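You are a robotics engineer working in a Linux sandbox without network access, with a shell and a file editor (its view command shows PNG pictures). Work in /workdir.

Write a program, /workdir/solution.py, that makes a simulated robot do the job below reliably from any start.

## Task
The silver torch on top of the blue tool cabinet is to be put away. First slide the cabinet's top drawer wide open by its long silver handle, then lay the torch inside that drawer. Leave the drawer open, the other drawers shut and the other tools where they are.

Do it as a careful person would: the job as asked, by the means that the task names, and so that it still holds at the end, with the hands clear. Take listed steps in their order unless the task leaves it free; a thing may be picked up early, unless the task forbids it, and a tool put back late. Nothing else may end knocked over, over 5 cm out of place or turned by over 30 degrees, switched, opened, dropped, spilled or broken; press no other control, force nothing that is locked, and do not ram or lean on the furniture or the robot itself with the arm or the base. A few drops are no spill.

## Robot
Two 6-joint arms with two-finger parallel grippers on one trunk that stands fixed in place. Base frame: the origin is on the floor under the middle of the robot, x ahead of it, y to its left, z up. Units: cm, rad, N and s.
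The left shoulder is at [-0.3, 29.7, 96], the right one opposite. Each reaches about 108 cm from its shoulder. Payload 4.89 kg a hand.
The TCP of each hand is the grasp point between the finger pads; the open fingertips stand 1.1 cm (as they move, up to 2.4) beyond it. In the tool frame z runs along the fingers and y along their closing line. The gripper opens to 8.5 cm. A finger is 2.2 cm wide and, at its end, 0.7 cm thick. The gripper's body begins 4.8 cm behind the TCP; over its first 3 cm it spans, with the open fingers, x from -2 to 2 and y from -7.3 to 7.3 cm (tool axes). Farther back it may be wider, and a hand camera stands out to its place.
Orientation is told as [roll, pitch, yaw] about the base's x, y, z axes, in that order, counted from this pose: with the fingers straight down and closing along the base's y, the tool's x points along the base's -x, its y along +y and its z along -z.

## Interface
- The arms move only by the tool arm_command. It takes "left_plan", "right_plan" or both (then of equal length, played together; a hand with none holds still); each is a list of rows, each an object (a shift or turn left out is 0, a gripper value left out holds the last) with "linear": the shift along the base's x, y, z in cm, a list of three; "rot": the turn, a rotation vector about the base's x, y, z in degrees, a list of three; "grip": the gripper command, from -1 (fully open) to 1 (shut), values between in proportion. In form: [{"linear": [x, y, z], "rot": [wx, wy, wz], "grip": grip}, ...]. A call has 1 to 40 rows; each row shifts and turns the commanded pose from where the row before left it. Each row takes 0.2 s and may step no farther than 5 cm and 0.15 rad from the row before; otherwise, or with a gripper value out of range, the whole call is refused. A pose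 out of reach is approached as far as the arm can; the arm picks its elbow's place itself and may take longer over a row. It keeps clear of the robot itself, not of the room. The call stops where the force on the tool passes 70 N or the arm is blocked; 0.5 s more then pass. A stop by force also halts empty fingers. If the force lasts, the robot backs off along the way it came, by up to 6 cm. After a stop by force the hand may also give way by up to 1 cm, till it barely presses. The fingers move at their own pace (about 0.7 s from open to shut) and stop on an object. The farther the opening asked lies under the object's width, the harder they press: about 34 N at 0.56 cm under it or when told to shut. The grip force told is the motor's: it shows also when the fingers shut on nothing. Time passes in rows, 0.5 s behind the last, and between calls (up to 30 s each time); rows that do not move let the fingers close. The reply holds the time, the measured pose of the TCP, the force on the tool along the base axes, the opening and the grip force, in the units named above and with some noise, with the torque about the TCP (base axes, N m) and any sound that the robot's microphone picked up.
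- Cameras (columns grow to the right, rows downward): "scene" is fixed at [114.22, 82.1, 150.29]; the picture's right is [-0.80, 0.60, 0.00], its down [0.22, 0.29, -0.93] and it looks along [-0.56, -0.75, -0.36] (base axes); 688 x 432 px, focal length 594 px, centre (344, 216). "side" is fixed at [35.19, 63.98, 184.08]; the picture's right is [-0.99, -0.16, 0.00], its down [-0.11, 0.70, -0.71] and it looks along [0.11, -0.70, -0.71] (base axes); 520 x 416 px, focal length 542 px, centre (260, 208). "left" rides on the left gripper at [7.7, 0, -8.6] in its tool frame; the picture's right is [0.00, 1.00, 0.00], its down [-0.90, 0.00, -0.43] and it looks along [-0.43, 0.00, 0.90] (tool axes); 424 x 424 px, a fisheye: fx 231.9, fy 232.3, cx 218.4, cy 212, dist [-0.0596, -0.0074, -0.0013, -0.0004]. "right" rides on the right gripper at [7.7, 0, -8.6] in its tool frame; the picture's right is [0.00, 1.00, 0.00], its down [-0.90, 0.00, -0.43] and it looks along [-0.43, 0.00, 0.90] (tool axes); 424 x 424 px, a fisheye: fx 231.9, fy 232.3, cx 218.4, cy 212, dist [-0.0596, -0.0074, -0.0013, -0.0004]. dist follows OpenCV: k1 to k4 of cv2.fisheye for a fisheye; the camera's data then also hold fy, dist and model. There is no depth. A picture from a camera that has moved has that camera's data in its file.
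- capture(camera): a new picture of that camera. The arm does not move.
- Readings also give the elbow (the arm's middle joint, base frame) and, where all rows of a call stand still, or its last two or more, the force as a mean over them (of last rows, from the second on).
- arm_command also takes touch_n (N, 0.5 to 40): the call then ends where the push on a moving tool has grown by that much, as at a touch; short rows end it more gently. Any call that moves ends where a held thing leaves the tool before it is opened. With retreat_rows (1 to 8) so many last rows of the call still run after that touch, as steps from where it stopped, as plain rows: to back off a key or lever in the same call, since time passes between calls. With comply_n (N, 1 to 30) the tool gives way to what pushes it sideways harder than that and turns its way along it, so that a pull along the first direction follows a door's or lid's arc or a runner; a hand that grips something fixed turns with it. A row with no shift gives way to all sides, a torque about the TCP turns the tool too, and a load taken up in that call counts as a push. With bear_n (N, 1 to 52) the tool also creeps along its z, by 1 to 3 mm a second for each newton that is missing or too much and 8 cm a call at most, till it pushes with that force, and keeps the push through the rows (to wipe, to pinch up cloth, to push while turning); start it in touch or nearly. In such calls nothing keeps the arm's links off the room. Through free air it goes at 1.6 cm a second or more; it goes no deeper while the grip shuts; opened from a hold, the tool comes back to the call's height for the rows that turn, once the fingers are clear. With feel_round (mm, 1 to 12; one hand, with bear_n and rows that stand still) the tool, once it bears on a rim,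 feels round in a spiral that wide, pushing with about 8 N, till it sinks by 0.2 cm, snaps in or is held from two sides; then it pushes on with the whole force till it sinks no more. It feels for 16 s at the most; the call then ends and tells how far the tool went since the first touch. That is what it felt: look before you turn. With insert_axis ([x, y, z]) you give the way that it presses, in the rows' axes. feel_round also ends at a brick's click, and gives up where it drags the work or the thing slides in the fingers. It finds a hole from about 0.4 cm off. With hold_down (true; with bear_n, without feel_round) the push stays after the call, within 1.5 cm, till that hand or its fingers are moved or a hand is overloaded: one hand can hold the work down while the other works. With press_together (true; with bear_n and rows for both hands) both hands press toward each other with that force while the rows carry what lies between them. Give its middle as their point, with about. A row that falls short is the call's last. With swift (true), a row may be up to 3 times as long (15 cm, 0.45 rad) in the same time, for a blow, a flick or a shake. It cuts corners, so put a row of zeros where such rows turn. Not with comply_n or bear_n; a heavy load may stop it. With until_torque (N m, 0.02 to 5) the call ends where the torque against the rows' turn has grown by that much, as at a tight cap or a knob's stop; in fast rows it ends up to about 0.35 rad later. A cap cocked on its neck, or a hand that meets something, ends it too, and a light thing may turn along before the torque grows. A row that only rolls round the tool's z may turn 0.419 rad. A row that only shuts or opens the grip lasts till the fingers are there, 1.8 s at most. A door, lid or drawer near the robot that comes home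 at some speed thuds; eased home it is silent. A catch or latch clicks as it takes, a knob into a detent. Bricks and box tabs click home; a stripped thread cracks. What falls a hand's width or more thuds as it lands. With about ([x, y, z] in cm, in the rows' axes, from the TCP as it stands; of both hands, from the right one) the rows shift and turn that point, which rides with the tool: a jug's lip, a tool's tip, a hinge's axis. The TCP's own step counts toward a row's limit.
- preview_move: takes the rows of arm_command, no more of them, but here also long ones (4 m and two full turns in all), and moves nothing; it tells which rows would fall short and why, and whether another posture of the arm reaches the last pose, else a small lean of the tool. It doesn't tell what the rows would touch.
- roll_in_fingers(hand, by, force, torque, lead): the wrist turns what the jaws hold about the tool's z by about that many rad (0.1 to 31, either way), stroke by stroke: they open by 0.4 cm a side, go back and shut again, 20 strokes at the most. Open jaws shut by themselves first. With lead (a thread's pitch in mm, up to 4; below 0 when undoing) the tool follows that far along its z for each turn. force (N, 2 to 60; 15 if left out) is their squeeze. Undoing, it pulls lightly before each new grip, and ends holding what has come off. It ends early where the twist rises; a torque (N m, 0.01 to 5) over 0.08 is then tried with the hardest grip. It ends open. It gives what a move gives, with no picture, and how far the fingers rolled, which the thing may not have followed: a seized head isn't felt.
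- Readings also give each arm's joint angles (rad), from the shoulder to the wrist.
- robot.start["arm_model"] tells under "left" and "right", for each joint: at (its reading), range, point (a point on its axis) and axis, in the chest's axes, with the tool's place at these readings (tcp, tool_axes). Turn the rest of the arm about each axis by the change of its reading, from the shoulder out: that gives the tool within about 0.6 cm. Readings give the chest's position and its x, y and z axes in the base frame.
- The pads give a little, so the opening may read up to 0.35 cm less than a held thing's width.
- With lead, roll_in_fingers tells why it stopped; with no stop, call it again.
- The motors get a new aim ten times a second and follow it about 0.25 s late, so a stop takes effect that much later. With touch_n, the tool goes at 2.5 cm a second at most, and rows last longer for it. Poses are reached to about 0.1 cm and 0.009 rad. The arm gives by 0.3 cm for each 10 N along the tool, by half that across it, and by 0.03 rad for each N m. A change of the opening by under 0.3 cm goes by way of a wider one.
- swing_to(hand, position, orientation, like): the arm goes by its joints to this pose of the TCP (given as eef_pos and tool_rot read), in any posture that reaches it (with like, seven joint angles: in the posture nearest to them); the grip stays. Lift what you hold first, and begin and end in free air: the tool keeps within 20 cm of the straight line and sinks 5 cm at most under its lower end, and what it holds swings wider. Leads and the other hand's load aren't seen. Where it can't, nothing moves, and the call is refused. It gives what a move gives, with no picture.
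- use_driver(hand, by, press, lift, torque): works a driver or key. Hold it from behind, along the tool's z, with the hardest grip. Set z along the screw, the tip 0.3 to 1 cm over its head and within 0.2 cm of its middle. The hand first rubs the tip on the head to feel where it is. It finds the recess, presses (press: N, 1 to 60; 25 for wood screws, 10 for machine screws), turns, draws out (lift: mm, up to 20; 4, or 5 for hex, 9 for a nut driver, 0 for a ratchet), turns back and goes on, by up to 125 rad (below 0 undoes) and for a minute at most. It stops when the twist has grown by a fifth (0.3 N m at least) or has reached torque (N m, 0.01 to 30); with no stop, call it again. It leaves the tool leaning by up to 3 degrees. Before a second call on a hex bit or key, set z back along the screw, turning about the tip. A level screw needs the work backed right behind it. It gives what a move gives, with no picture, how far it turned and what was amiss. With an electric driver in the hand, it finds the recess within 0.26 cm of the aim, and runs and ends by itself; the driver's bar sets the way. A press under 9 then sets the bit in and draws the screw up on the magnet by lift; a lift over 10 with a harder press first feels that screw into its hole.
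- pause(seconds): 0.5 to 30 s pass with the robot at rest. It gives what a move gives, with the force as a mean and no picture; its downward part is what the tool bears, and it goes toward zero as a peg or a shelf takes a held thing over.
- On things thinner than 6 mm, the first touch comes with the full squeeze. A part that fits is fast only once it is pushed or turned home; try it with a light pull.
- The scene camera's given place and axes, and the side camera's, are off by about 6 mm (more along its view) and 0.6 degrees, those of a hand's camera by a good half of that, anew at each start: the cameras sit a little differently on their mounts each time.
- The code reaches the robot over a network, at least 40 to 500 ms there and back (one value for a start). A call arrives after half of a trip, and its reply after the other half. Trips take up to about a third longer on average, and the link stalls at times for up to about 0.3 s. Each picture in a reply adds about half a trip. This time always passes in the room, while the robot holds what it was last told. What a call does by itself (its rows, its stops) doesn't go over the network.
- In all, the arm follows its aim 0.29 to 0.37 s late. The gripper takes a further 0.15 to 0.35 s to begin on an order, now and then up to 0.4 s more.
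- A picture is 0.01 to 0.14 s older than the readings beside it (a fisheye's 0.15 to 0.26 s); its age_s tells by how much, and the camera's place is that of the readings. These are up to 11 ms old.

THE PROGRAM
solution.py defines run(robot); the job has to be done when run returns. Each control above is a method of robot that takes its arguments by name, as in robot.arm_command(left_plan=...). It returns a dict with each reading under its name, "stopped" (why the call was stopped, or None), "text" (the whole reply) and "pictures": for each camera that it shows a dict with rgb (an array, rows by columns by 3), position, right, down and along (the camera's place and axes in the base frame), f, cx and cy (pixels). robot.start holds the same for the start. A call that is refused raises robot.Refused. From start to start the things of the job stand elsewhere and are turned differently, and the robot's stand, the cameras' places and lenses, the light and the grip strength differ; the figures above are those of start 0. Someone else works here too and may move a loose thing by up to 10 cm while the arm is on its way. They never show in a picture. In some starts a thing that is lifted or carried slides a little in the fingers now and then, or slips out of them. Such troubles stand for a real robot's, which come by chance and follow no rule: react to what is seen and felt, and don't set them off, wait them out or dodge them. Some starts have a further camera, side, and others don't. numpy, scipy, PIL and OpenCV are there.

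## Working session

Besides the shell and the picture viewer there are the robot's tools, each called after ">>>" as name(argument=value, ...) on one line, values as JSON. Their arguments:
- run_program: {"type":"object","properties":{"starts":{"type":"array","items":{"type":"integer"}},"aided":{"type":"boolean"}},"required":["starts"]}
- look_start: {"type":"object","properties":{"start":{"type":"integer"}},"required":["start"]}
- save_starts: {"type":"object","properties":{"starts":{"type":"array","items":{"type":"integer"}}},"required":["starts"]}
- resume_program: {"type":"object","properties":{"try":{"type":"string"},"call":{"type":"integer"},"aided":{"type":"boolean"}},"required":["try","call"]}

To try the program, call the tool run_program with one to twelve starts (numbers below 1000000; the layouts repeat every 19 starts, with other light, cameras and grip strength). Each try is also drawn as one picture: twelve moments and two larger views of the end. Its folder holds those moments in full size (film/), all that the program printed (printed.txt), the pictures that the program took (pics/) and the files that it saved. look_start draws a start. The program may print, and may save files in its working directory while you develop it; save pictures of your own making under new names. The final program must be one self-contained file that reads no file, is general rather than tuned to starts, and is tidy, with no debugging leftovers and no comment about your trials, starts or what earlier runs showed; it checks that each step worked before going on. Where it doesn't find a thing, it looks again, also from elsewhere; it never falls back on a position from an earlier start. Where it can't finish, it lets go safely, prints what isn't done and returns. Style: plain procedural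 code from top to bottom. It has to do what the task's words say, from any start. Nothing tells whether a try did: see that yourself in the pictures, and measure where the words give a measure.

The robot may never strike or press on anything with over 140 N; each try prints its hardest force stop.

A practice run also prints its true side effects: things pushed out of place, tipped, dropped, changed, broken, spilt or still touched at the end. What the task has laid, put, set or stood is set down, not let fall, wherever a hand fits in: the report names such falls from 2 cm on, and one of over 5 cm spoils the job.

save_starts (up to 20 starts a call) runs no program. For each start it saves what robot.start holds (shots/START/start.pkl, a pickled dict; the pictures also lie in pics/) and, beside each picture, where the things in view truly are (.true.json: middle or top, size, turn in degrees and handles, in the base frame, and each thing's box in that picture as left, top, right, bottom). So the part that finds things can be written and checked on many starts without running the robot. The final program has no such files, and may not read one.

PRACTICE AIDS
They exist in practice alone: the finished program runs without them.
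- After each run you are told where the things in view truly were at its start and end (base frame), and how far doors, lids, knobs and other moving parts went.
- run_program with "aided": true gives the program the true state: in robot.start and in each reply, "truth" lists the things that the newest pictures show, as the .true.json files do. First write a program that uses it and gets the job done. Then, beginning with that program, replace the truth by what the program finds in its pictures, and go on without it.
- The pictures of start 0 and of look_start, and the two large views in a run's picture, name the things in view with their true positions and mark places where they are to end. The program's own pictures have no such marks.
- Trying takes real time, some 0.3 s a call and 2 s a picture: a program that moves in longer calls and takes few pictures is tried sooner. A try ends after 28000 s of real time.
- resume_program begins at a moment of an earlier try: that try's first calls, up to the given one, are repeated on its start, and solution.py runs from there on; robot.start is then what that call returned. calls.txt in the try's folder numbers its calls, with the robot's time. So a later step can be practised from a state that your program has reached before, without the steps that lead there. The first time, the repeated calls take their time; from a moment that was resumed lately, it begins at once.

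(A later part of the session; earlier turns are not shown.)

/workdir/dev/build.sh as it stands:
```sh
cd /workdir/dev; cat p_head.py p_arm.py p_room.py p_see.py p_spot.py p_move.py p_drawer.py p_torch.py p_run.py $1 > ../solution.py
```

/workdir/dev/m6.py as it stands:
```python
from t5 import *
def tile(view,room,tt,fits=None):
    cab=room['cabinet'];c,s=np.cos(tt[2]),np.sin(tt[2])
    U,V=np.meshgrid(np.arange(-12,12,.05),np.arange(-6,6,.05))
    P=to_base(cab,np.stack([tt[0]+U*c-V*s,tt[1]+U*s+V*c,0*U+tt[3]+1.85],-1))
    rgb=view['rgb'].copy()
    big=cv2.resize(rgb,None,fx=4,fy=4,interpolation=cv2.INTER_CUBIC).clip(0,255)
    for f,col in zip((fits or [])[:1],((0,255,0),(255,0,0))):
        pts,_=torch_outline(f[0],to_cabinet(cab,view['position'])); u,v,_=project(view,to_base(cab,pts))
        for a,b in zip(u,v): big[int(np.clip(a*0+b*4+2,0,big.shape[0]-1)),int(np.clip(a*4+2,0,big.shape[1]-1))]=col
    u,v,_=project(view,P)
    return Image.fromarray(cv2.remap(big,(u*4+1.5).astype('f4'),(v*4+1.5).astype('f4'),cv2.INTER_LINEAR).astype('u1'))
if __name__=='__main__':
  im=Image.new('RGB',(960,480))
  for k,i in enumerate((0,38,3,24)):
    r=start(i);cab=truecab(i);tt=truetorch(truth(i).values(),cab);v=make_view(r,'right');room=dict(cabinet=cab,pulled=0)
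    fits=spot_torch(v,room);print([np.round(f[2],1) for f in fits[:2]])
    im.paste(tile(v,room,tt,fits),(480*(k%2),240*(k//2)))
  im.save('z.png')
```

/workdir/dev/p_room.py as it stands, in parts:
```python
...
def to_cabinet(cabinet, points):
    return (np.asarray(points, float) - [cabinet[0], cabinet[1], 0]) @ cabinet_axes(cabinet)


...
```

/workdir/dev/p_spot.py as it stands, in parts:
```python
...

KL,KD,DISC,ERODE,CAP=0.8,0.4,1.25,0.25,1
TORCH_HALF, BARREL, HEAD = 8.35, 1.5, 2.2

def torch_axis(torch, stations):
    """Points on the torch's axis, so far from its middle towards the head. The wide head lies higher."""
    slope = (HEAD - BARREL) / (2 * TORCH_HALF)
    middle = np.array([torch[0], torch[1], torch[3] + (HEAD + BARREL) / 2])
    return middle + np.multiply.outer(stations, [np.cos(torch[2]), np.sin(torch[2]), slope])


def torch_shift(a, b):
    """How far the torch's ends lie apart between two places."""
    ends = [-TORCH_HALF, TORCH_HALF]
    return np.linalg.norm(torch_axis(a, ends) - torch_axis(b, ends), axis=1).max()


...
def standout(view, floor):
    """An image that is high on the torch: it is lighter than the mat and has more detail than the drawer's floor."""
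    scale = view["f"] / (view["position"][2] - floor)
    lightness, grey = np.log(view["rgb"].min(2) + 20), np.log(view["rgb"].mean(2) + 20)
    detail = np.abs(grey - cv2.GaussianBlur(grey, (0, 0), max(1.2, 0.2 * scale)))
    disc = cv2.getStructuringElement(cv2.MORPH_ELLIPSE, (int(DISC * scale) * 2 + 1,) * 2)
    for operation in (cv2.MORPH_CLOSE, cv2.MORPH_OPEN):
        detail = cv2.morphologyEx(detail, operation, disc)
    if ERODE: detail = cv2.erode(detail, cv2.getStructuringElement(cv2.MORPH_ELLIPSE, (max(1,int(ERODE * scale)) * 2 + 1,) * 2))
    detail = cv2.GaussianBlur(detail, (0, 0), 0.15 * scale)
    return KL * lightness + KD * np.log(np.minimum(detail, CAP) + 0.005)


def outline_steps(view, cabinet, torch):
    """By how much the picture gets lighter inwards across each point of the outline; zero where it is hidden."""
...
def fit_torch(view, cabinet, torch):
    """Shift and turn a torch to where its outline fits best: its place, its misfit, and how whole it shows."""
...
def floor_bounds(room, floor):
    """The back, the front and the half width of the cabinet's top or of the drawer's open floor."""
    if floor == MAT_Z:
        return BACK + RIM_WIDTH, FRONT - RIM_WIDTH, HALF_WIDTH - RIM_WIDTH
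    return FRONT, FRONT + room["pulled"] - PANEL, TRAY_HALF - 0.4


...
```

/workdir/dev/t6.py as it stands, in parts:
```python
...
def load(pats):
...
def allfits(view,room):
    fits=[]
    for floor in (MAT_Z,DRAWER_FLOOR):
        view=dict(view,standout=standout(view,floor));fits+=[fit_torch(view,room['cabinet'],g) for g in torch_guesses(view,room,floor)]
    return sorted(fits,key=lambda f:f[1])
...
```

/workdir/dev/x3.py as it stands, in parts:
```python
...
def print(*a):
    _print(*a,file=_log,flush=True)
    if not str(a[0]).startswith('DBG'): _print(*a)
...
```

```bash
cd /workdir/dev; cat p_move.py p_drawer.py
```

```text
# ---------------------------------------------------------------- planning moves


def find_path(hand, start, goal, room, other):
    """Corners of a free path in joint space, from two random trees grown towards each other; or None."""
    ends = clearance(hand, [start, goal], room, other)

    def free(a, b):
        q = line(a, b, 0.03)
        needed = np.full(len(q), 4.0)
        for end, free_there in zip((start, goal), ends):
            needed = np.minimum(needed, free_there - 0.4 + 6 * np.abs(q - end).max(1))
        return bool(np.all(clearance(hand, q, room, other) > needed))

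    if free(start, goal):
        return [start, goal]
    random = np.random.default_rng(0)
    low = np.maximum(np.minimum(start, goal) - 0.7, JOINT_LOW)
    high = np.minimum(np.maximum(start, goal) + 0.7, JOINT_HIGH)
    low[2] = max(low[2], 0.35)
    trees = [[[start]], [[goal]]]
    for turn in range(3000):
        mine, theirs = trees[turn % 2], trees[1 - turn % 2]
        aim = random.uniform(low, high)
        branch = min(mine, key=lambda b: np.linalg.norm(b[-1] - aim))
        step = aim - branch[-1]
        new = branch[-1] + step * min(1, random.uniform(0.1, 0.9) / np.linalg.norm(step))
        if abs(new[4]) < 0.1 or not free(branch[-1], new):
            continue
        mine.append(branch + [new])
        facing = min(theirs, key=lambda b: np.linalg.norm(b[-1] - new))
        if free(new, facing[-1]):
            path = (mine[-1] + facing[::-1])[::1 if turn % 2 == 0 else -1]
            break
    else:
        return None
    for _ in range(2):
        path = [q for a, b in zip(path, path[1:]) for q in waypoints(a, b, 0.3)[:-1]] + [path[-1]]
        corners, at = [path[0]], 0
        while at < len(path) - 1:
            at = next((k for k in range(len(path) - 1, at + 1, -1) if free(path[at], path[k])), at + 1)
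            corners.append(path[at])
        path = corners[::-1]
    return path


def waypoints(a, b, step):
    """Stops along a straight line in joint space, none of them where the wrist is stretched straight."""
    points = line(a, b, step)
    keep = np.abs(points[:, 4]) > 0.08
    keep[[0, -1]] = True
    return points[keep]


def pose_line(poses, step=4.0):
    """Tool places and axes along straight moves through the poses."""
    places, axes = [poses[0][0][None]], [poses[0][1][None]]
    for (a, a_axes), (b, b_axes) in zip(poses, poses[1:]):
        turn = Rotation.from_matrix(b_axes @ a_axes.T).as_rotvec()
        share = line(0, 1, 1 / max(np.linalg.norm(b - a) / step, np.linalg.norm(turn) / 0.2, 0.5))[1:, None]
        places.append(a + share * (b - a))
        axes.append(Rotation.from_rotvec(share * turn).as_matrix() @ a_axes)
    return np.concatenate(places), np.concatenate(axes)


def awkwardness(q):
    """A penalty for a run of postures that is out of reach, jumps, or comes near a straight wrist or elbow."""
    if not np.all((q > JOINT_LOW) & (q < JOINT_HIGH)) or np.abs(np.diff(q, axis=0)).max(initial=0) > 0.6:
        return FAR
    return 10 * max(0, 0.45 - np.abs(np.sin(q[:, 4])).min()) + 10 * max(0, 0.55 - q[:, 2].min())


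def rest_postures():
    """Postures with the hand raised and pointing down."""
    return np.array([[pan, lift, fore - lift, fore, np.pi / 2, pan] for pan in np.arange(-1.0, 1.25, 0.2)
                     for lift in (-0.7, -0.4, -0.1) for fore in (0.7, 1.0, 1.3)])


def resting_place(hand, now, room, busy, stay=True):
    """A posture for an idle arm, clear of the room and of the other arm's postures; and its free space."""
    options = np.vstack([now, rest_postures()]) if stay else rest_postures()
    free = clearance(hand, options, room)
    _, _, middles, radii = forward(hand, options)
    for theirs in forward(other_of(hand), busy)[2]:
        free = np.minimum(free, gap_between(middles, radii, theirs[None], radii) - 1.5)
    best = np.argmax(np.minimum(free, 6) - 0.6 * np.abs(options - now) @ [1, 1, 1, 0.3, 0.3, 0.1])
    return options[best], free[best]


# ---------------------------------------------------------------- moving
# A job is a dict with the robot, its latest reading and the room as far as it is known.


def pose_of(job, hand):
    return tool_pose(job["reading"], hand)


def joints_of(job, hand):
    return joints(job["reading"], hand)


def look(job, camera):
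    """A view from a camera, once the arms have come to rest."""
    job["reading"] = job["robot"].pause(seconds=0.5)
    return make_view(dict(job["reading"], pictures=job["robot"].capture(camera=camera)["pictures"]), camera)


def play(job, hand, rows, **options):
    """Run the rows, in several calls if they are many. Tells whether they were stopped."""
    for first in range(0, len(rows), 40):
        job["reading"] = job["robot"].arm_command(**{hand + "_plan": rows[first:first + 40]}, **options)
        if job["reading"]["stopped"]:
            return True
    return False


def move(job, hand, place, axes=None, step=2.0, **options):
    """Move the tool in a straight line, by step (cm) a row. Tells whether it got there."""
    start, start_axes = pose_of(job, hand)
    shift = place - start
    turn = np.zeros(3) if axes is None else Rotation.from_matrix(axes @ start_axes.T).as_rotvec()
    count = int(np.ceil(max(1, np.linalg.norm(shift) / step, np.linalg.norm(turn) / 0.08)))
    row = {"linear": (shift / count).tolist(), "rot": np.degrees(turn / count).tolist()}
    stopped = play(job, hand, [row] * count, **options)
    return not stopped and np.linalg.norm(pose_of(job, hand)[0] - place) < 1.0


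def set_fingers(job, hand, width):
    """Open or shut the fingers to a width (cm); returns the opening that they reach."""
    play(job, hand, [{"grip": float(np.clip(1 - 2 * width / FULL_OPENING, -1, 1))}])
    return job["reading"][hand + "_opening"]


def release(job, hand, width, back):
    """Open the fingers to a width and draw the hand back along them."""
    set_fingers(job, hand, width)
    place, axes = pose_of(job, hand)
    move(job, hand, place - back * axes[:, 2], step=1.0)


def swing(job, hand, q):
    """Go to a nearby posture by the joints. Tells whether the arm got there."""
    tcp, axes, _, _ = forward(hand, q)
    turn = Rotation.from_matrix(axes[0] @ TOOL_DOWN).as_euler("xyz")
    try:
        job["reading"] = job["robot"].swing_to(hand=hand, position=tcp[0].tolist(), orientation=turn.tolist(),
                                               like=np.insert(q, 2, 0.0).tolist())
    except job["robot"].Refused as refusal:
        print("DBG refused", refusal)
        return False
    return not job["reading"]["stopped"] and np.abs(joints_of(job, hand) - q).max() < 0.15


def travel(job, hand, goal):
    """Take the empty hand through free air to a posture."""
    for step in (0.8, 0.4, 0.2):
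        start = joints_of(job, hand)
        if np.abs(start - goal).max() < 0.01:
            return
        path = find_path(hand, start, goal, job["room"], joints_of(job, other_of(hand)))
        print("DBG travel", hand, None if path is None else np.round(path, 2).tolist())
        if path and all(swing(job, hand, q) for a, b in zip(path, path[1:]) for q in waypoints(a, b, step)[1:]):
            return
    raise RuntimeError(f"the {hand} arm found no free way")


def make_way(job, hand, postures, room=None):
    """Take the other arm out of the way of this arm's postures, if it is in it."""
    idle = other_of(hand)
    busy = np.vstack([joints_of(job, hand), postures])
    travel(job, idle, resting_place(idle, joints_of(job, idle), room or job["room"], busy)[0])


def viewpoint(job, target, distance, hands, avoid=()):
    """The hand and posture that best show a point from above, turned away from the views to avoid."""
    tilts = [(0.0, 0.0)] + list(product((0.2, 0.4, 0.6, 0.8), np.arange(8) * np.pi / 4))
    lean, towards, spin, scale = np.array([(*tilt, *rest) for tilt in tilts
                                           for rest in product(np.arange(12) * np.pi / 6, (1.0, 0.8))]).T
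    leaning = Rotation.from_rotvec(np.stack([lean * np.cos(towards), lean * np.sin(towards), 0 * lean], 1))
    axes = (leaning * Rotation.from_euler("z", spin) * Rotation.from_euler("y", CAMERA_SIGHT)).as_matrix() @ TOOL_DOWN
    places = target + distance * scale[:, None] * leaning.apply(UP) - axes @ CAMERA_PLACE
    best = (-FAR / 2, None, None)
    for hand in hands:
        q = inverse(hand, places, axes, 1)
        free = clearance(hand, q, job["room"])
        score = np.minimum(free, 6) - 6 * lean + 8 * scale - [awkwardness(posture[None]) for posture in q]
        score -= np.nan_to_num(np.abs(q - joints_of(job, hand))) @ [1, 1, 0.5, 0.5, 0.5, 0.5]
        for view in avoid:
            score -= 8 * np.maximum(0, axes[:, :, 1] @ view["right"])
        score[free < 2] = -np.inf
        if score.max() > best[0]:
            best = (score.max(), hand, q[score.argmax()])
    return best[1:]


def look_at(job, spot, distance, hands=HANDS, avoid=()):
    """Bring a hand's camera over a spot of the cabinet frame and take a view."""
    hand, q = viewpoint(job, to_base(job["room"]["cabinet"], spot), distance, hands, avoid)
    if hand is None:
        raise RuntimeError("no hand can reach a place to look from")
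    make_way(job, hand, q)
    travel(job, hand, q)
    if job["reading"][hand + "_opening"] < FULL_OPENING - 0.5:
        set_fingers(job, hand, FULL_OPENING)
    return look(job, hand)

# ---------------------------------------------------------------- the drawer


def find_cabinet(job):
    """Find the cabinet in all cameras, then place it exactly with a hand's camera from above."""
    cameras = list(job["reading"]["pictures"])
    views = [make_view(job["reading"], camera) for camera in cameras]
    cabinet = locate_cabinet(views)
    for turn in (0.7, -1.4):
        if cabinet is None:
            for hand in HANDS:
                place, axes = pose_of(job, hand)
                move(job, hand, place + 5 * UP, Rotation.from_euler("z", turn).as_matrix() @ axes, touch_n=15)
            views += [look(job, camera) for camera in cameras]
            cabinet = locate_cabinet(views)
    if cabinet is None:
        raise RuntimeError("the cabinet was not found")
    job["room"] = {"cabinet": cabinet, "pulled": 0.0}
    print("DBG coarse", cabinet)
    close = []
    for _ in range(3):
        close.append(look_at(job, [-14, 0, MAT_Z], 42, avoid=close))
        pixels = [pixel_set(view, 60000) for view in close]
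        cabinet = fit_cabinet(fit_cabinet(cabinet, pixels, 2, 60)[0], pixels, 0.5, 60)[0]
        job["room"]["cabinet"] = cabinet
        found, most = agreement(job["room"], pixels)
        print("DBG fine", cabinet, found, found / most)
        if len(close) > 1 and found > 0.3 * most:
            return
    raise RuntimeError("what was taken for the cabinet does not look like it from close by")


def handle_pose(cabinet, grip, out, back=0.0):
    """The level tool on the handle's lip when that stands out so far, or drawn back along the fingers."""
    fingers = np.array([-np.cos(grip["slant"]), np.sin(grip["slant"]), 0])
    place = np.array([out, grip["along"], HANDLE_Z]) - back * fingers
    return to_base(cabinet, place), cabinet_axes(cabinet) @ tool_axes(fingers, grip["side"] * UP)


def plan_pull(job):
    """Choose hand, posture, spot on the handle and slant of the fingers for the roomiest whole pull."""
    cabinet, pulled = job["room"]["cabinet"], job["room"]["pulled"]
    wide = {"cabinet": cabinet, "pulled": DRAWER_TRAVEL}
    stages = [(pulled, 9.0)] + [(out, 0.0) for out in line(pulled, DRAWER_TRAVEL, 5.0)] + [(DRAWER_TRAVEL, 4.0)]
    options = []
    for hand, wrist, side, slant, along in product(HANDS, (1, -1), (1, -1), np.radians(np.arange(-70, 71, 10)),
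                                                   np.arange(-25.0, 26, 5)):
        grip = {"hand": hand, "wrist": wrist, "side": side, "slant": slant, "along": along}
        if abs(along + 4 * np.sin(slant)) > 24:     # the fingertips stay on the rail, away from the lock
            continue
        poses = [handle_pose(cabinet, grip, *stage) for stage in stages]
        q = inverse(hand, np.array([pose[0] for pose in poses]), poses[0][1], wrist)
        cost = awkwardness(q) + 1.2 * slant ** 2 + abs(along) / 50
        if cost < 6:
            free = min(clearance(hand, q[:2], job["room"], working=True).min(),
                       clearance(hand, q[-2:], wide, working=True).min(),
                       clearance(hand, q, {"cabinet": cabinet, "pulled": 0}, working=True).min())
            options.append((min(free, 3.5) - cost, free, cost, dict(grip, postures=q)))
    best = (-np.inf, None)
    for score, free, cost, grip in sorted(options, key=lambda option: -option[0])[:80]:
        if score > best[0] and free > 0.5:
            idle = other_of(grip["hand"])
            free = min(free, resting_place(idle, joints_of(job, idle), wide, grip["postures"])[1])
            if free > 0.5 and min(free, 3.5) - cost > best[0]:
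                best = (min(free, 3.5) - cost, grip)
                print("DBG pull", round(free, 1), round(cost, 1), {k: v for k, v in grip.items() if k != "postures"})
    if best[1] is None:
        raise RuntimeError("no arm has room to pull the drawer")
    return best[1]


def take_handle(job, grip):
    """Feel for the handle's lip with shut fingers, then pinch the rail. Returns how far the lip stands out."""
    hand, cabinet, out = grip["hand"], job["room"]["cabinet"], job["room"]["pulled"]
    slant = abs(grip["slant"])
    tip = 2.4 * np.cos(slant) + 1.1 * np.sin(slant)
    set_fingers(job, hand, 0)
    move(job, hand, *handle_pose(cabinet, grip, out + tip + 2.0))
    missed = move(job, hand, *handle_pose(cabinet, grip, out + tip - 2.0), step=0.25, touch_n=3)
    felt = to_cabinet(cabinet, pose_of(job, hand)[0])[0] - tip
    print("DBG felt", felt, missed)
    move(job, hand, *handle_pose(cabinet, grip, felt, 6.0))
    if missed or abs(felt - out) > 1.9:
        return None
    set_fingers(job, hand, 5.5)
    move(job, hand, *handle_pose(cabinet, grip, felt), step=0.5, touch_n=8)
    if 1.7 < set_fingers(job, hand, 0) < 3.2:
        return felt
    release(job, hand, 5.5, 4.0)
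    return None


def pull(job, hand, out):
    """Draw the held handle out, easing the drawer against its stop. Returns how far it then stands out."""
    outward = cabinet_axes(job["room"]["cabinet"])[:, 0]
    start = pose_of(job, hand)[0] - out * outward
    stages = [(out + 2, 0.25, {}), (DRAWER_TRAVEL / 2, 1.0, {}), (DRAWER_TRAVEL - 2.5, 1.0, {}),
              (DRAWER_TRAVEL + 1, 0.25, {"touch_n": 7})]
    for aim, step, options in stages:
        if aim > out:
            move(job, hand, pose_of(job, hand)[0] + (aim - out) * outward, step=step, comply_n=8, **options)
            out = (pose_of(job, hand)[0] - start) @ outward
            print("DBG pulled", out, job["reading"]["stopped"], job["reading"][hand + "_ft_force"], job["reading"][hand + "_opening"], job["reading"][hand + "_finger_force"])
            if out < aim - 1.5 or job["reading"][hand + "_opening"] < 1.5:
                break
    return min(out, DRAWER_TRAVEL)


def measure_drawer(job, view):
    """How far the top drawer stands out in a view from above it."""
    pixels = [pixel_set(view, 20000)]
    outs = np.arange(0, DRAWER_TRAVEL + 2, 0.25)
    scores = [agreement({"cabinet": job["room"]["cabinet"], "pulled": out}, pixels)[0] for out in outs]
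    return outs[int(np.argmax(scores))]


def open_drawer(job):
    room = job["room"]
    for _ in range(4):
        grip = plan_pull(job)
        hand = grip["hand"]
        make_way(job, hand, grip["postures"], dict(room, pulled=DRAWER_TRAVEL))
        travel(job, hand, grip["postures"][0])
        out = take_handle(job, grip)
        if out is not None:
            room["pulled"] = pull(job, hand, out)
            release(job, hand, 5.5, 4.0)
        travel(job, hand, resting_place(hand, joints_of(job, hand), room, joints_of(job, other_of(hand)), False)[0])
        seen = measure_drawer(job, look_at(job, [max(room["pulled"] - 17, 5), 5, DRAWER_TOP], 42))
        print("DBG seen", seen, room["pulled"])
        if abs(seen - room["pulled"]) > 2:
            room["pulled"] = seen
        if room["pulled"] > DRAWER_TRAVEL - 2.5:
            return
    raise RuntimeError(f"the drawer came out by only {room['pulled']:.0f} cm")
```

```bash
cd /workdir/dev; cat p_torch.py p_run.py x3.py
```

```text
# ---------------------------------------------------------------- putting the torch away

HOVER, LIFT, TALLEST = 10.0, 5.5, 4.8
SEARCH_SPOTS = [(-26, 16, MAT_Z), (-26, -16, MAT_Z), (15, 14, DRAWER_FLOOR), (15, -14, DRAWER_FLOOR),
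                (-26, 0, MAT_Z), (15, 0, DRAWER_FLOOR)]


def find_torch(job, likely=()):
    """Look at the likely spots, then all over the cabinet's top and the drawer, until the torch shows."""
    for spot in [*likely, *SEARCH_SPOTS]:
        views = []
        for distance in (38, 30):
            views.append(look_at(job, spot, distance, avoid=views))
            torch = spot_torch(views[-1], job["room"])
            if torch is not None:
                return torch
    raise RuntimeError("the torch is not to be seen on the cabinet or in the drawer")


def grip_pose(cabinet, torch, grip, back=0.0, raised=0.0):
    """The tool round the barrel of a torch, or drawn back along the fingers, or raised."""
    lean = Rotation.from_euler("yxz", [grip["tilt"], grip["roll"], torch[2] + grip["skew"]]).as_matrix()
    axes = lean @ tool_axes(-UP, [0, grip["side"], 0])
    place = torch_axis(torch, grip["station"]) - (grip["short"] + back) * axes[:, 2] + raised * UP
    return to_base(cabinet, place), cabinet_axes(cabinet) @ axes


def grip_short(room, torch, grip):
    """How far short of the barrel's axis the TCP must stay for the shutting fingers to clear floor and rim."""
    half = line(BARREL, grip["width"] / 2, 0.3)
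    tip = np.sqrt(5.7 ** 2 - (half - 0.6) ** 2) - 3.27      # the fingertips swing on an arc
    points = np.concatenate([np.stack([x + 0 * half, side * (half + out), tip - behind], 1)
                             for out, behind in ((0, 0), (0.7, 0), (1.3, 1.5), (3, 4))
                             for x, side in product((-1.1, 1.1), (1, -1))])
    place, axes = grip_pose(np.zeros(3), torch, dict(grip, short=1.0))
    x, y, z = (place + points @ axes.T).T
    back, front, side = floor_bounds(room, torch[3])
    inside = (x > back + 0.3) & (x < front - 0.3) & (np.abs(y) < side - 0.3)
    return 1.0 + (np.where(inside, torch[3], RIM_Z) + 0.3 - z).max() / -axes[2, 2]


def carry_poses(cabinet, torch, grip):
    """The tool with the torch just lifted, over its place in the drawer, set down there, and drawn back."""
    goal = grip["goal"]
    return [grip_pose(cabinet, torch, grip, raised=LIFT),
            grip_pose(cabinet, goal, grip, raised=torch[3] + LIFT - goal[3]),
            grip_pose(cabinet, goal, grip), grip_pose(cabinet, goal, grip, back=HOVER + 8)]


def strain(job, hand, poses):
    """A cost for how cramped the arm is along the poses, and its postures there."""
    q = inverse(hand, *pose_line(poses), 1)
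    cost = awkwardness(q)
    if cost < FAR:
        free = clearance(hand, q, job["room"], working=True).min()
        cost += 3 - min(free, 3) if free > 0.3 else FAR
    return cost, q


def plan_grips(job, torch, failed):
    """The ways to take hold of the torch with their costs, the best first. Grips that failed cost more.

    The fingers may tilt along the torch, roll round it, or come down askew and turn it as they shut.
    """
    room, options = job["room"], []
    for tilt, roll, skew in product(np.radians(np.arange(-45, 46, 15)), np.radians(np.arange(-21, 22, 7)),
                                    np.radians([0, 25, -25])):
        fingerings = []
        for station, width in product((-2.6, -4.2), (8,) if skew else (6, 5, 4.2)):
            grip = {"tilt": tilt, "roll": roll, "skew": skew, "side": 1, "station": station, "width": width}
            grip["short"] = grip_short(room, torch, grip)
            cost = 4 * grip["short"] + max(6 - width, 0) - station + 3 * failed.count((station, width))
            if grip["short"] < 2.0:
                fingerings.append((cost + abs(tilt) + 3 * abs(roll) + 10 * abs(skew), grip))
        if not fingerings:
            continue
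        cost, grip = min(fingerings, key=lambda fingering: fingering[0])
        for hand, side in product(HANDS, (1, -1)):
            grip = dict(grip, hand=hand, side=side)
            hover, (place, axes) = (grip_pose(room["cabinet"], torch, grip, back) for back in (HOVER, 0))
            if (place[2] + HAND_BALLS[:, :3] @ axes[2] - HAND_BALLS[:, 3]).min() > torch[3] + TALLEST:
                cramp, q = strain(job, hand, [hover, (place, axes)])
                if cramp < FAR and clearance(hand, q[0], room)[0] > 0.3:
                    options.append((cost + cramp, dict(grip, postures=q)))
    return sorted(options, key=lambda option: option[0])


def plan_transfer(job, torch, failed):
    """Choose the grip and the place in the drawer that make the roomiest whole move."""
    room = job["room"]
    middle = FRONT + (room["pulled"] - PANEL) / 2
    goals = sorted((abs(x) / 4 + abs(y) / 15 + abs(turn) / 2, middle + x, y, torch[2] + turn, DRAWER_FLOOR)
                   for x, y, turn in product((0, 4, -3), (0, 8, -8, 15, -15), np.radians(np.arange(-120, 121, 30))))
    best = (FAR, None)
    for grip_cost, grip in plan_grips(job, torch, failed)[:40]:
        hand, idle = grip["hand"], other_of(grip["hand"])
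        for goal_cost, *goal in goals:
            if grip_cost + goal_cost > best[0] - 0.2:
                break
            plan = dict(grip, goal=np.array(goal))
            poses = [grip_pose(room["cabinet"], torch, plan)] + carry_poses(room["cabinet"], torch, plan)
            cramp, q = strain(job, hand, poses)
            if grip_cost + goal_cost + cramp < best[0]:
                plan["postures"] = np.vstack([grip["postures"], q])
                if resting_place(idle, joints_of(job, idle), room, plan["postures"])[1] > 1:
                    best = (grip_cost + goal_cost + cramp, plan)
    if best[1] is None:
        raise RuntimeError("no arm has room to take the torch from where it lies")
    print("DBG plan", round(best[0], 1), {k: v if k == "hand" else np.round(v, 2).tolist() for k, v in best[1].items() if k != "postures"})
    return best[1]


def holding(job, hand):
    return abs(job["reading"][hand + "_opening"] - 2 * BARREL) < 0.7 and job["reading"][hand + "_finger_force"] > 5


def hover_over(job, torch, plan):
    """Bring the open hand over the torch and look again. Returns where the torch now lies, or None."""
    hand = plan["hand"]
    make_way(job, hand, plan["postures"])
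    travel(job, hand, plan["postures"][0])
    set_fingers(job, hand, FULL_OPENING)
    return spot_torch(look(job, hand), job["room"])


def take_torch(job, torch, plan):
    """Come down round the barrel and shut the fingers. Tells whether they hold it; if not, they draw back."""
    hand, cabinet = plan["hand"], job["room"]["cabinet"]
    place, axes = grip_pose(cabinet, torch, plan)
    set_fingers(job, hand, plan["width"])
    move(job, hand, *grip_pose(cabinet, torch, plan, HOVER - 2), step=1.0)
    move(job, hand, place, axes, step=0.5, touch_n=5)
    print("DBG down", np.round(pose_of(job, hand)[0] - place, 2), job["reading"]["stopped"], job["reading"][hand + "_ft_force"])
    if np.linalg.norm(pose_of(job, hand)[0] - place) < 0.6:
        set_fingers(job, hand, 0)
        print("DBG shut", job["reading"][hand + "_opening"], job["reading"][hand + "_finger_force"], job["reading"][hand + "_ft_force"])
        if holding(job, hand):
            return True
    release(job, hand, plan["width"], HOVER)
    return False


def set_down(job, hand, pose):
    """Lower the held torch to where the pose has it lie, till the surface bears it. Tells whether it does."""
    place, axes = pose
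    for above, step in ((1.5, 0.5), (-1.0, 0.2)):
        if holding(job, hand) and not move(job, hand, place + above * UP, axes, step=step, touch_n=8):
            break
    print("DBG set", np.round(pose_of(job, hand)[0] - place, 2), job["reading"]["stopped"], job["reading"][hand + "_ft_force"], job["reading"][hand + "_opening"])
    return holding(job, hand) and pose_of(job, hand)[0][2] < place[2] + 1.5


def carry_torch(job, torch, plan):
    """Lift the held torch, carry it over the drawer and lay it in. Tells whether it was laid there."""
    hand, cabinet = plan["hand"], job["room"]["cabinet"]
    lifted, over, down, _ = carry_poses(cabinet, torch, plan)
    arrived = move(job, hand, *lifted, step=1.0) and holding(job, hand) and move(job, hand, *over)
    print("DBG carried", arrived, job["reading"]["stopped"], job["reading"][hand + "_opening"], job["reading"][hand + "_ft_force"])
    if not arrived and holding(job, hand):
        move(job, hand, *lifted)
        down = grip_pose(cabinet, torch, plan)
    laid = holding(job, hand) and set_down(job, hand, down)
    release(job, hand, plan["width"], HOVER)
    return arrived and laid


def put_torch_away(job):
    room, failed = job["room"], []
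    torch = find_torch(job)
    for _ in range(10):
        plan = plan_transfer(job, torch, failed)
        hand, laid = plan["hand"], False
        seen = hover_over(job, torch, plan)
        if seen is not None and torch_shift(seen, torch) > 2.5:
            torch = seen
            continue
        if seen is not None and take_torch(job, seen, plan):
            laid = carry_torch(job, seen, plan)
        else:
            failed.append((plan["station"], plan["width"]))
        x, y, _ = to_cabinet(room["cabinet"], pose_of(job, hand)[0])
        torch = find_torch(job, [(x, y, MAT_Z if x < FRONT else DRAWER_FLOOR)])
        if laid and torch[3] == DRAWER_FLOOR:
            return
    raise RuntimeError("the torch could not be laid in the drawer")


def let_go(job):
    """Free both hands; a torch that is held is first lowered till something bears it."""
    for hand in HANDS:
        place, axes = pose_of(job, hand)
        if job["reading"][hand + "_finger_force"] > 5 and job["reading"][hand + "_opening"] > 1:
            if axes[2, 2] < -0.5:
                move(job, hand, place - 20 * UP, step=0.5, touch_n=8)
            release(job, hand, 5.5, 4.0)


def run(robot):
    job = {"robot": robot, "reading": robot.start}
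    undone = "the drawer is not open and the torch is not put away"
    try:
        find_cabinet(job)
        open_drawer(job)
        undone = "the torch is not laid in the drawer"
        put_torch_away(job)
        print("Done: the torch lies in the open top drawer.")
    except (RuntimeError, robot.Refused) as trouble:
        print(f"Not done: {undone} ({trouble}).")
        let_go(job)

import pickle
_n=[0]; _log=open('dbg.txt','w'); _print=print
def print(*a):
    _print(*a,file=_log,flush=True)
    if not str(a[0]).startswith('DBG'): _print(*a)
def look(job,camera):
    job["reading"] = job["robot"].pause(seconds=0.5)
    r=job["robot"].capture(camera=camera); _n[0]+=1
    r=dict(job['reading'],pictures=r['pictures'],truth=r.get('truth'))
    pickle.dump((camera,r,job.get('room'),job['robot'].start.get('truth')),open(f'view{_n[0]:02d}.pkl','wb'))
    t=[t for t in r['truth'] or [] if t['name']=='torch']
    print('DBG view',_n[0],camera,'t',r['time_s'],[(np.round(to_cabinet(job['room']['cabinet'],x['centre']),2).tolist(),round(float(wrap(np.radians(x['yaw'])-job['room']['cabinet'][2])%(2*np.pi)),2)) for x in t if 'room' in job])
    return make_view(r,camera)
_play=play
def play(job,hand,rows,**o):
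    s=_play(job,hand,rows,**o);r=job['reading']
    extra=[l for l in r['text'].split('\n') if l and not l.startswith(('time_s','left_','right_','chest'))]
    if extra: print('DBG   note',r['time_s'],hand,r[hand+'_opening'],' | '.join(extra)[:200])
    return s
```

```bash
cd /workdir/dev; cat t6.py; cat m13.py; ls ../runs | tr '\n' ' '; ls ../runs/010_*14*/
```

```text
# detector statistics over logged views, for given parameter settings
from lib import *
import sys
exec(parts('head','arm','room','see','spot'))
from t5 import truetorch
def load(pats):
    out=[]
    for f in sorted(sum([glob.glob(a) for a in pats],[])):
        c,r,room,st=pickle.load(open(f,'rb'))
        if room is None or not r['truth']: continue
        v=make_view(r,c);tt=truetorch(r['truth'],room['cabinet']);vis=d=0
        if tt is not None:
            pts,_=torch_outline(tt,to_cabinet(room['cabinet'],v['position']));vis=sample(v,v['usable'],to_base(room['cabinet'],pts)[None]).mean()
            d=np.linalg.norm(to_base(room['cabinet'],torch_axis(tt,0))-v['position'])
        out.append((f[8:-4],v,room,tt,vis,d))
    return out
def allfits(view,room):
    fits=[]
    for floor in (MAT_Z,DRAWER_FLOOR):
        view=dict(view,standout=standout(view,floor));fits+=[fit_torch(view,room['cabinet'],g) for g in torch_guesses(view,room,floor)]
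    return sorted(fits,key=lambda f:f[1])
def stats(data,verbose=False):
    R={96.:[],85.2:[]};B={96.:[0],85.2:[0]}
    for tag,v,room,tt,vis,d in data:
        fits=allfits(v,room)
        for f in fits:
            if tt is None or np.linalg.norm(to_base(room['cabinet'],torch_axis(f[0],0)-torch_axis(tt,0))-to_base(room['cabinet'],[0,0,0]))>7:
                B[f[0][3]].append(f[2])
                if verbose and f[2]>0.55: print('  false',tag,np.round(f[0],1),round(f[1],2),round(f[2],2))
        if vis<0.97 or d>50: continue
        good=[f for f in fits if torch_shift(f[0],tt)<3];flip=[f for f in fits if np.hypot(*(f[0]-tt)[:2])<=5 and torch_shift(f[0],tt)>=3]
        if not good: row=[0,-1,9,9,9]
        else:
            g=good[0][0]-tt;c,s=np.cos(tt[2]),np.sin(tt[2]);row=[good[0][2],(flip[0][1] if flip else 0)-good[0][1],abs(g[0]*c+g[1]*s),abs(g[1]*c-g[0]*s),abs(np.degrees(wrap(g[2])))]
        R[tt[3]].append(row)
        if verbose and (row[0]<0.75 or row[1]<0.06 or row[3]>0.8): print('  weak',tag,tt[3],round(d),np.round(row,2))
    for k in R:
        a=np.array(R[k]);print(f'  floor {k} n {len(a)} q low',np.round(np.sort(a[:,0])[:4],2),'flipgap',np.round(np.sort(a[:,1])[:3],2),'err med',np.round(np.median(a[:,2:],0),2),'max',np.round(a[:,2:].max(0),2),'false',np.round(np.sort(B[k])[::-1][:3],2),flush=True)
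if __name__=='__main__':
    data=load(sys.argv[1].split(','))
    for setting in sys.argv[2:]:
        exec(setting);print(setting);stats(data,len(sys.argv)==3)
from t6 import *
from m6 import tile
fs=sys.argv[1:]
im=Image.new('RGB',(1440,240*len(fs)))
for k,f in enumerate(fs):
    c,r,room,st=pickle.load(open('../runs/'+f+'.pkl','rb'));v=make_view(r,c);tt=truetorch(r['truth'],room['cabinet'])
    fits=allfits(v,room)
    t=tile(v,room,tt,fits);ImageDraw.Draw(t).text((2,2),f,fill='red');im.paste(t,(0,240*k))
    S=standout(v,tt[3]);S=(S-np.percentile(S,5))*90
    im.paste(tile(dict(v,rgb=np.dstack([S]*3).astype('f4')),room,tt,fits),(480,240*k))
    im.paste(Image.fromarray(r['pictures'][c]['rgb']).resize((240,240)),(960,240*k))
    im.paste(Image.fromarray((v['rgb']*v['usable'][...,None]).astype('u1')).resize((240,240)),(1200,240*k))
im.save('z.png')
002_start17 003_start7 006_start0 006_start10 006_start12 006_start17 007_start0 007_start10 007_start12 007_start17 008_start0 008_start10 008_start17 008_start4 009_start0 010_start1 010_start11 010_start12 010_start13 010_start14 010_start15 010_start2 010_start3 010_start5 010_start6 010_start8 010_start9 calls.txt
dbg.txt
film
film.png
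pics
printed.txt
solution.py
view01.pkl
view02.pkl
view03.pkl
view04.pkl
view05.pkl
view06.pkl
view07.pkl
view08.pkl
view09.pkl
view10.pkl
view11.pkl
view12.pkl
```

```bash
cd /workdir/dev; cat t5.py | head -20; cat > t7.py <<'EOF'
from t6 import *
import t6
data=load(['../runs/0[01][078]_*/view*.pkl'])
c,r,room,st=pickle.load(open('../runs/010_start14/view05.pkl','rb'))
print([t for t in r['truth'] if t['name']=='torch'])
rows=[]
for tag,v,room,tt,vis,d in data:
    if vis<0.97 or d>50: continue
    v=dict(v,standout=standout(v,tt[3]))
    g=fit_torch(v,room['cabinet'],tt)[0]
    c,s=np.cos(tt[2]),np.sin(tt[2]);e=g-tt
    best=[]
    for sl in (slice(60,70),slice(70,80)):
        offs=np.arange(-2,2.01,0.1)
        sc=[outline_steps(v,room['cabinet'],np.array([g[0]-(e[0]*c+e[1]*s)*c+o*c,g[1]-(e[0]*c+e[1]*s)*s+o*s,g[2],g[3]]))[sl].mean() for o in offs]
        best.append(offs[np.argmax(sc)])
    eye=to_cabinet(room['cabinet'],v['position'])-torch_axis(tt,0)
    ang=np.degrees(np.arctan2(eye[0]*c+eye[1]*s,eye[2]))
    rows.append([tt[3],d,ang,e[0]*c+e[1]*s,*best])
rows=np.array(rows)
for fl in (96,85.2):
  for lo,hi in ((0,28),(28,50)):
    for a,b in ((-90,-15),(-15,15),(15,90)):
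        m=(rows[:,0]==fl)&(rows[:,1]>=lo)&(rows[:,1]<hi)&(rows[:,2]>=a)&(rows[:,2]<b)
        if m.sum(): print(fl,lo,a,m.sum(),'along',np.round(np.median(rows[m,3]),2),'tail',np.round(np.percentile(rows[m,4],[25,50,75]),2),'head',np.round(np.percentile(rows[m,5],[25,50,75]),2))
EOF
OMP_NUM_THREADS=1 python3 t7.py
```

```text
from lib import *
import sys
exec(parts('head','arm','room','see','spot'))
def truetorch(things,cab):
    t=[t for t in things if t['name']=='torch']
    if not t: return None
    t=t[0];p=to_cabinet(cab,t['centre']); return np.array([p[0],p[1],np.radians(t['yaw'])-cab[2],96. if p[2]>93 else 85.2])
def allfits(view,room):
    fits=[fit_torch(view, room["cabinet"], guess) for floor in (MAT_Z, DRAWER_FLOOR) for guess in torch_guesses(view, room, floor)]
    return [(f[0],f[2],f[1]) for f in sorted(fits,key=lambda f:f[1])]
def report(tag,view,room,tt):
    t=time.time();fits=allfits(view,room);t=time.time()-t
    if tt is None: print(tag,'no truth',[round(f[1],2) for f in fits[:3]]);return
    pts,_=torch_outline(tt,to_cabinet(room['cabinet'],view['position']))
    vis=sample(view,view['usable'],to_base(room['cabinet'],pts)[None]).mean()
    good=[f for f in fits if torch_shift(f[0],tt)<3]; bad=[f for f in fits if np.hypot(*(f[0]-tt)[:2])>5]; flip=[f for f in fits if np.hypot(*(f[0]-tt)[:2])<=5 and torch_shift(f[0],tt)>=3]
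    d=np.linalg.norm(to_base(room['cabinet'],torch_axis(tt,0))-view['position'])
    e=''
    if good:
        g=good[0][0]-tt;c,s=np.cos(tt[2]),np.sin(tt[2]); e=f'q {good[0][1]:.2f} m {good[0][2]:.2f} along {g[0]*c+g[1]*s:5.2f} across {-g[0]*s+g[1]*c:5.2f} yaw {np.degrees(wrap(g[2])):5.1f}'
[{'name': 'torch', 'centre': [81.5, 32.1, 98.2], 'size': [16.7, 4.4, 4.4], 'yaw': -139.0, 'tilt': 0, 'foot_top_z': [96.0, 100.4], 'handles': [[83.2, 33.7, 97.8]]}]
96 0 -90 16 along 0.15 tail [0.28 0.5  0.73] head [-0.62 -0.1   0.23]
96 0 -15 10 along -0.02 tail [0.03 0.15 0.55] head [-0.4  -0.25 -0.02]
96 0 15 1 along 0.1 tail [0.3 0.3 0.3] head [-0.2 -0.2 -0.2]
96 28 -90 11 along 0.02 tail [0.2 0.5 0.7] head [-0.3 -0.2  0.1]
96 28 -15 19 along 0.04 tail [0.   0.2  0.55] head [-0.4  -0.2   0.05]
96 28 15 6 along 0.39 tail [0.15 0.5  0.78] head [-0.1   0.15  0.48]
85.2 0 -90 1 along 0.62 tail [0.8 0.8 0.8] head [-0.7 -0.7 -0.7]
85.2 28 -15 21 along 0.11 tail [0.2 0.3 0.4] head [-0.2 -0.2 -0.1]
```

```bash
cd /workdir/dev; cp p_spot.py p_spot_v1.py; python3 - <<'EOF'
s=open('p_spot.py').read()
s=s.replace("KL,KD,DISC,ERODE,CAP=0.8,0.4,1.25,0.25,1\nTORCH_HALF, BARREL, HEAD = 8.35, 1.5, 2.2","TORCH_HALF, BARREL, HEAD = 8.1, 1.5, 2.2")
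s=s.replace('''    disc = cv2.getStructuringElement(cv2.MORPH_ELLIPSE, (int(DISC * scale) * 2 + 1,) * 2)
    for operation in (cv2.MORPH_CLOSE, cv2.MORPH_OPEN):
        detail = cv2.morphologyEx(detail, operation, disc)
    if ERODE: detail = cv2.erode(detail, cv2.getStructuringElement(cv2.MORPH_ELLIPSE, (max(1,int(ERODE * scale)) * 2 + 1,) * 2))
    detail = cv2.GaussianBlur(detail, (0, 0), 0.15 * scale)
    return KL * lightness + KD * np.log(np.minimum(detail, CAP) + 0.005)
''','''    for operation, radius in ((cv2.MORPH_CLOSE, 1.25), (cv2.MORPH_OPEN, 1.25), (cv2.MORPH_ERODE, 0.25)):
        size = 2 * max(1, int(radius * scale)) + 1
        detail = cv2.morphologyEx(detail, operation, cv2.getStructuringElement(cv2.MORPH_ELLIPSE, (size, size)))
    return 0.8 * lightness + 0.4 * np.log(cv2.GaussianBlur(detail, (0, 0), 0.15 * scale) + 0.005)
''')
open('p_spot.py','w').write(s)
EOF
cat > t8.py <<'EOF'
# list all fits as true / flipped / false with misfit and quality
from t6 import *
import t6
data=load(['../runs/0[01][078]_*/view*.pkl'])
T=[];F=[]
for tag,v,room,tt,vis,d in data:
    fits=allfits(v,room)
    for f in fits:
        back,front,half=floor_bounds(room,f[0][3]);x,y,_=torch_axis(f[0],[-TORCH_HALF,TORCH_HALF]).T
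        inside=min((x-back).min(),(front-x).min(),(half-abs(y)).min())
        if tt is None or np.linalg.norm(torch_axis(f[0],0)-torch_axis(tt,0))>7:
            if f[2]>0.45: F.append((round(f[2],2),round(f[1],2),round(inside,1),tag,np.round(f[0],1).tolist()))
    if tt is not None:
        good=[f for f in fits if torch_shift(f[0],tt)<3];flip=[f for f in fits if np.hypot(*(f[0]-tt)[:2])<=5 and torch_shift(f[0],tt)>=3]
        g=good[0] if good else (0,0,0)
        T.append((round(g[2],2),round(g[1],2),round((flip[0][1] if flip else 0)-g[1],2),round(float(vis),2),round(d),tt[3],round(torch_shift(g[0],tt),1) if good else 9,tag))
print('false');[print(*f) for f in sorted(F)[::-1][:25]]
print('true',len(T));[print(*t) for t in sorted(T) if t[0]<0.9 or t[1]>-0.82 or t[2]<0.06 or t[6]>1.0]
EOF
OMP_NUM_THREADS=1 python3 t8.py
```

```text
false
0.87 -0.64 13.7 010_start14/view03 [-18.7, -7.5, 4.6, 96.0]
0.7 -0.73 0.1 010_start14/view04 [10.7, 29.6, 0.0, 85.2]
0.68 -0.73 0.0 010_start14/view08 [19.9, 29.6, 0.0, 85.2]
0.67 -0.69 0.5 010_start14/view06 [21.8, 29.4, 0.0, 85.2]
0.64 -0.54 15.3 010_start12/view03 [-20.2, -8.3, 4.6, 96.0]
0.64 -0.65 -0.8 010_start11/view04 [14.9, 30.6, 0.0, 85.2]
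0.59 -0.61 13.6 010_start12/view01 [-18.8, -7.6, 1.4, 96.0]
0.56 -0.45 1.1 008_start10/view04 [19.8, 28.4, 3.2, 85.2]
0.55 -0.44 -1.9 010_start9/view04 [1.3, 23.7, 1.6, 85.2]
0.55 -0.65 13.3 010_start14/view01 [-18.5, -6.0, 1.4, 96.0]
0.55 -0.68 -1.1 007_start12/view05 [18.8, 30.7, 0.0, 85.2]
0.54 -0.47 13.8 010_start3/view01 [-31.9, 2.5, 4.4, 96.0]
0.54 -0.52 -0.0 008_start0/view04 [32.0, 4.2, 1.7, 85.2]
0.53 -0.43 14.9 010_start9/view01 [-30.6, 2.0, 4.3, 96.0]
0.53 -0.59 0.0 010_start14/view08 [11.7, 29.5, 3.1, 85.2]
0.53 -0.64 -1.0 010_start11/view04 [17.2, 30.6, 3.1, 85.2]
0.52 -0.55 -2.0 010_start8/view03 [-2.6, -23.5, 4.7, 96.0]
0.52 -0.61 13.6 007_start12/view01 [-18.7, -7.6, 1.5, 96.0]
0.52 -0.63 11.3 010_start14/view08 [-17.2, -5.0, 4.5, 96.0]
0.51 -0.68 -1.1 007_start12/view05 [17.7, 30.7, 0.0, 85.2]
0.5 -0.41 3.8 010_start5/view03 [-15.9, -12.9, 0.2, 96.0]
0.5 -0.5 -2.3 010_start15/view06 [-2.3, 19.8, 1.6, 96.0]
0.5 -0.64 11.3 010_start14/view06 [-17.3, -5.5, 4.5, 96.0]
0.49 -0.41 4.2 007_start0/view03 [-16.3, -13.2, 0.2, 96.0]
0.49 -0.47 5.7 010_start3/view04 [2.4, 14.3, 4.7, 85.2]
true 143
0.0 -0.43 0.43 0.49 56 96.0 1.3 007_start0/view03
0 0 0 0.0 53 96.0 9 010_start15/view02
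0 0 0 0.0 56 96.0 9 008_start0/view03
0 0 0 0.0 56 96.0 9 008_start0/view04
0 0 0 0.0 58 85.2 9 008_start17/view11
0 0 0 0.0 59 96.0 9 010_start14/view03
0 0 0 0.0 59 96.0 9 010_start3/view03
0 0 0 0.0 60 96.0 9 010_start6/view03
0 0 0 0.0 61 96.0 9 010_start5/view03
0 0 0 0.0 64 96.0 9 010_start13/view03
0 0 0 0.0 65 96.0 9 008_start10/view03
0 0 0 0.0 65 96.0 9 008_start17/view03
0 0 0 0.0 65 96.0 9 010_start8/view03
0 0 0 0.0 66 96.0 9 010_start1/view03
0 0 0 0.0 70 96.0 9 010_start11/view03
0 0 0 0.0 70 96.0 9 010_start15/view03
0 0 0 0.0 71 96.0 9 008_start4/view03
0 0 0 0.0 71 96.0 9 010_start2/view03
0 0 0 0.02 53 96.0 9 010_start2/view01
0 0 0 0.1 48 85.2 9 008_start0/view12
0 0 0 0.18 53 96.0 9 007_start10/view01
0 0 0 0.18 67 96.0 9 007_start10/view03
0 0 0 0.2 46 96.0 9 007_start12/view02
0 0 0 0.2 65 96.0 9 007_start17/view03
0 0 0 0.23 46 96.0 9 010_start5/view01
0 0 0 0.29 53 96.0 9 008_start10/view01
0 0 0 0.44 47 96.0 9 010_start14/view01
0 0 0 0.46 54 96.0 9 010_start2/view02
0 0 0 0.53 46 96.0 9 010_start12/view02
0 0 0 0.58 48 96.0 9 010_start14/view02
0 0 0 0.6 45 96.0 9 010_start5/view02
0.18 -0.55 0.08 0.56 48 96.0 0.9 010_start8/view01
0.2 -0.57 0.1 0.57 44 96.0 0.5 010_start9/view01
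0.2 -0.56 0.07 0.57 39 96.0 0.7 007_start10/view04
0.2 -0.56 0.56 0.58 46 96.0 0.2 010_start13/view01
0.24 -0.48 -0.08 0.63 59 85.2 1.1 008_start0/view11
0.28 -0.6 0.07 0.6 52 96.0 1.0 010_start11/view02
0.32 -0.61 0.14 0.64 44 96.0 0.7 007_start0/view01
0.35 -0.63 0.12 0.73 51 96.0 1.3 008_start10/view02
0.48 -0.71 0.1 0.74 46 96.0 0.4 010_start13/view02
0.5 -0.68 0.0 0.79 56 96.0 1.7 010_start12/view03
0.51 -0.58 -0.01 0.79 60 85.2 1.2 008_start17/view09
0.52 -0.68 0.03 0.75 37 96.0 0.7 007_start0/view04
0.53 -0.61 -0.01 0.76 56 85.2 3.0 008_start0/view10
0.55 -0.69 0.1 0.84 59 85.2 2.1 008_start17/view08
0.6 -0.65 0.08 0.8 64 85.2 2.2 008_start17/view10
0.68 -0.8 0.22 0.84 53 96.0 0.2 010_start15/view01
0.7 -0.78 0.05 0.84 47 96.0 1.3 010_start8/view02
0.72 -0.77 0.13 0.93 58 96.0 0.8 010_start9/view03
0.75 -0.85 0.08 0.86 43 96.0 0.3 008_start0/view01
0.76 -0.66 -0.04 1.0 22 85.2 1.0 010_start14/view11
0.8 -0.89 0.12 1.0 38 96.0 0.8 008_start10/view04
0.8 -0.88 0.18 0.91 20 96.0 0.3 007_start10/view06
0.81 -0.81 0.05 1.0 22 96.0 1.2 010_start14/view07
0.87 -0.77 0.08 1.0 28 85.2 0.8 008_start17/view07
0.88 -0.86 0.13 1.0 22 96.0 0.6 010_start14/view05
0.96 -0.81 0.1 1.0 36 85.2 1.0 008_start17/view06
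0.98 -0.81 0.12 1.0 37 85.2 0.5 008_start17/view12
1.0 -0.96 0.18 1.0 23 96.0 1.3 010_start8/view07
1.0 -0.93 0.05 1.0 51 96.0 0.6 010_start11/view01
1.0 -0.9 0.15 1.0 37 85.2 1.1 010_start8/view08
1.0 -0.81 0.12 1.0 28 85.2 0.3 008_start0/view08
```

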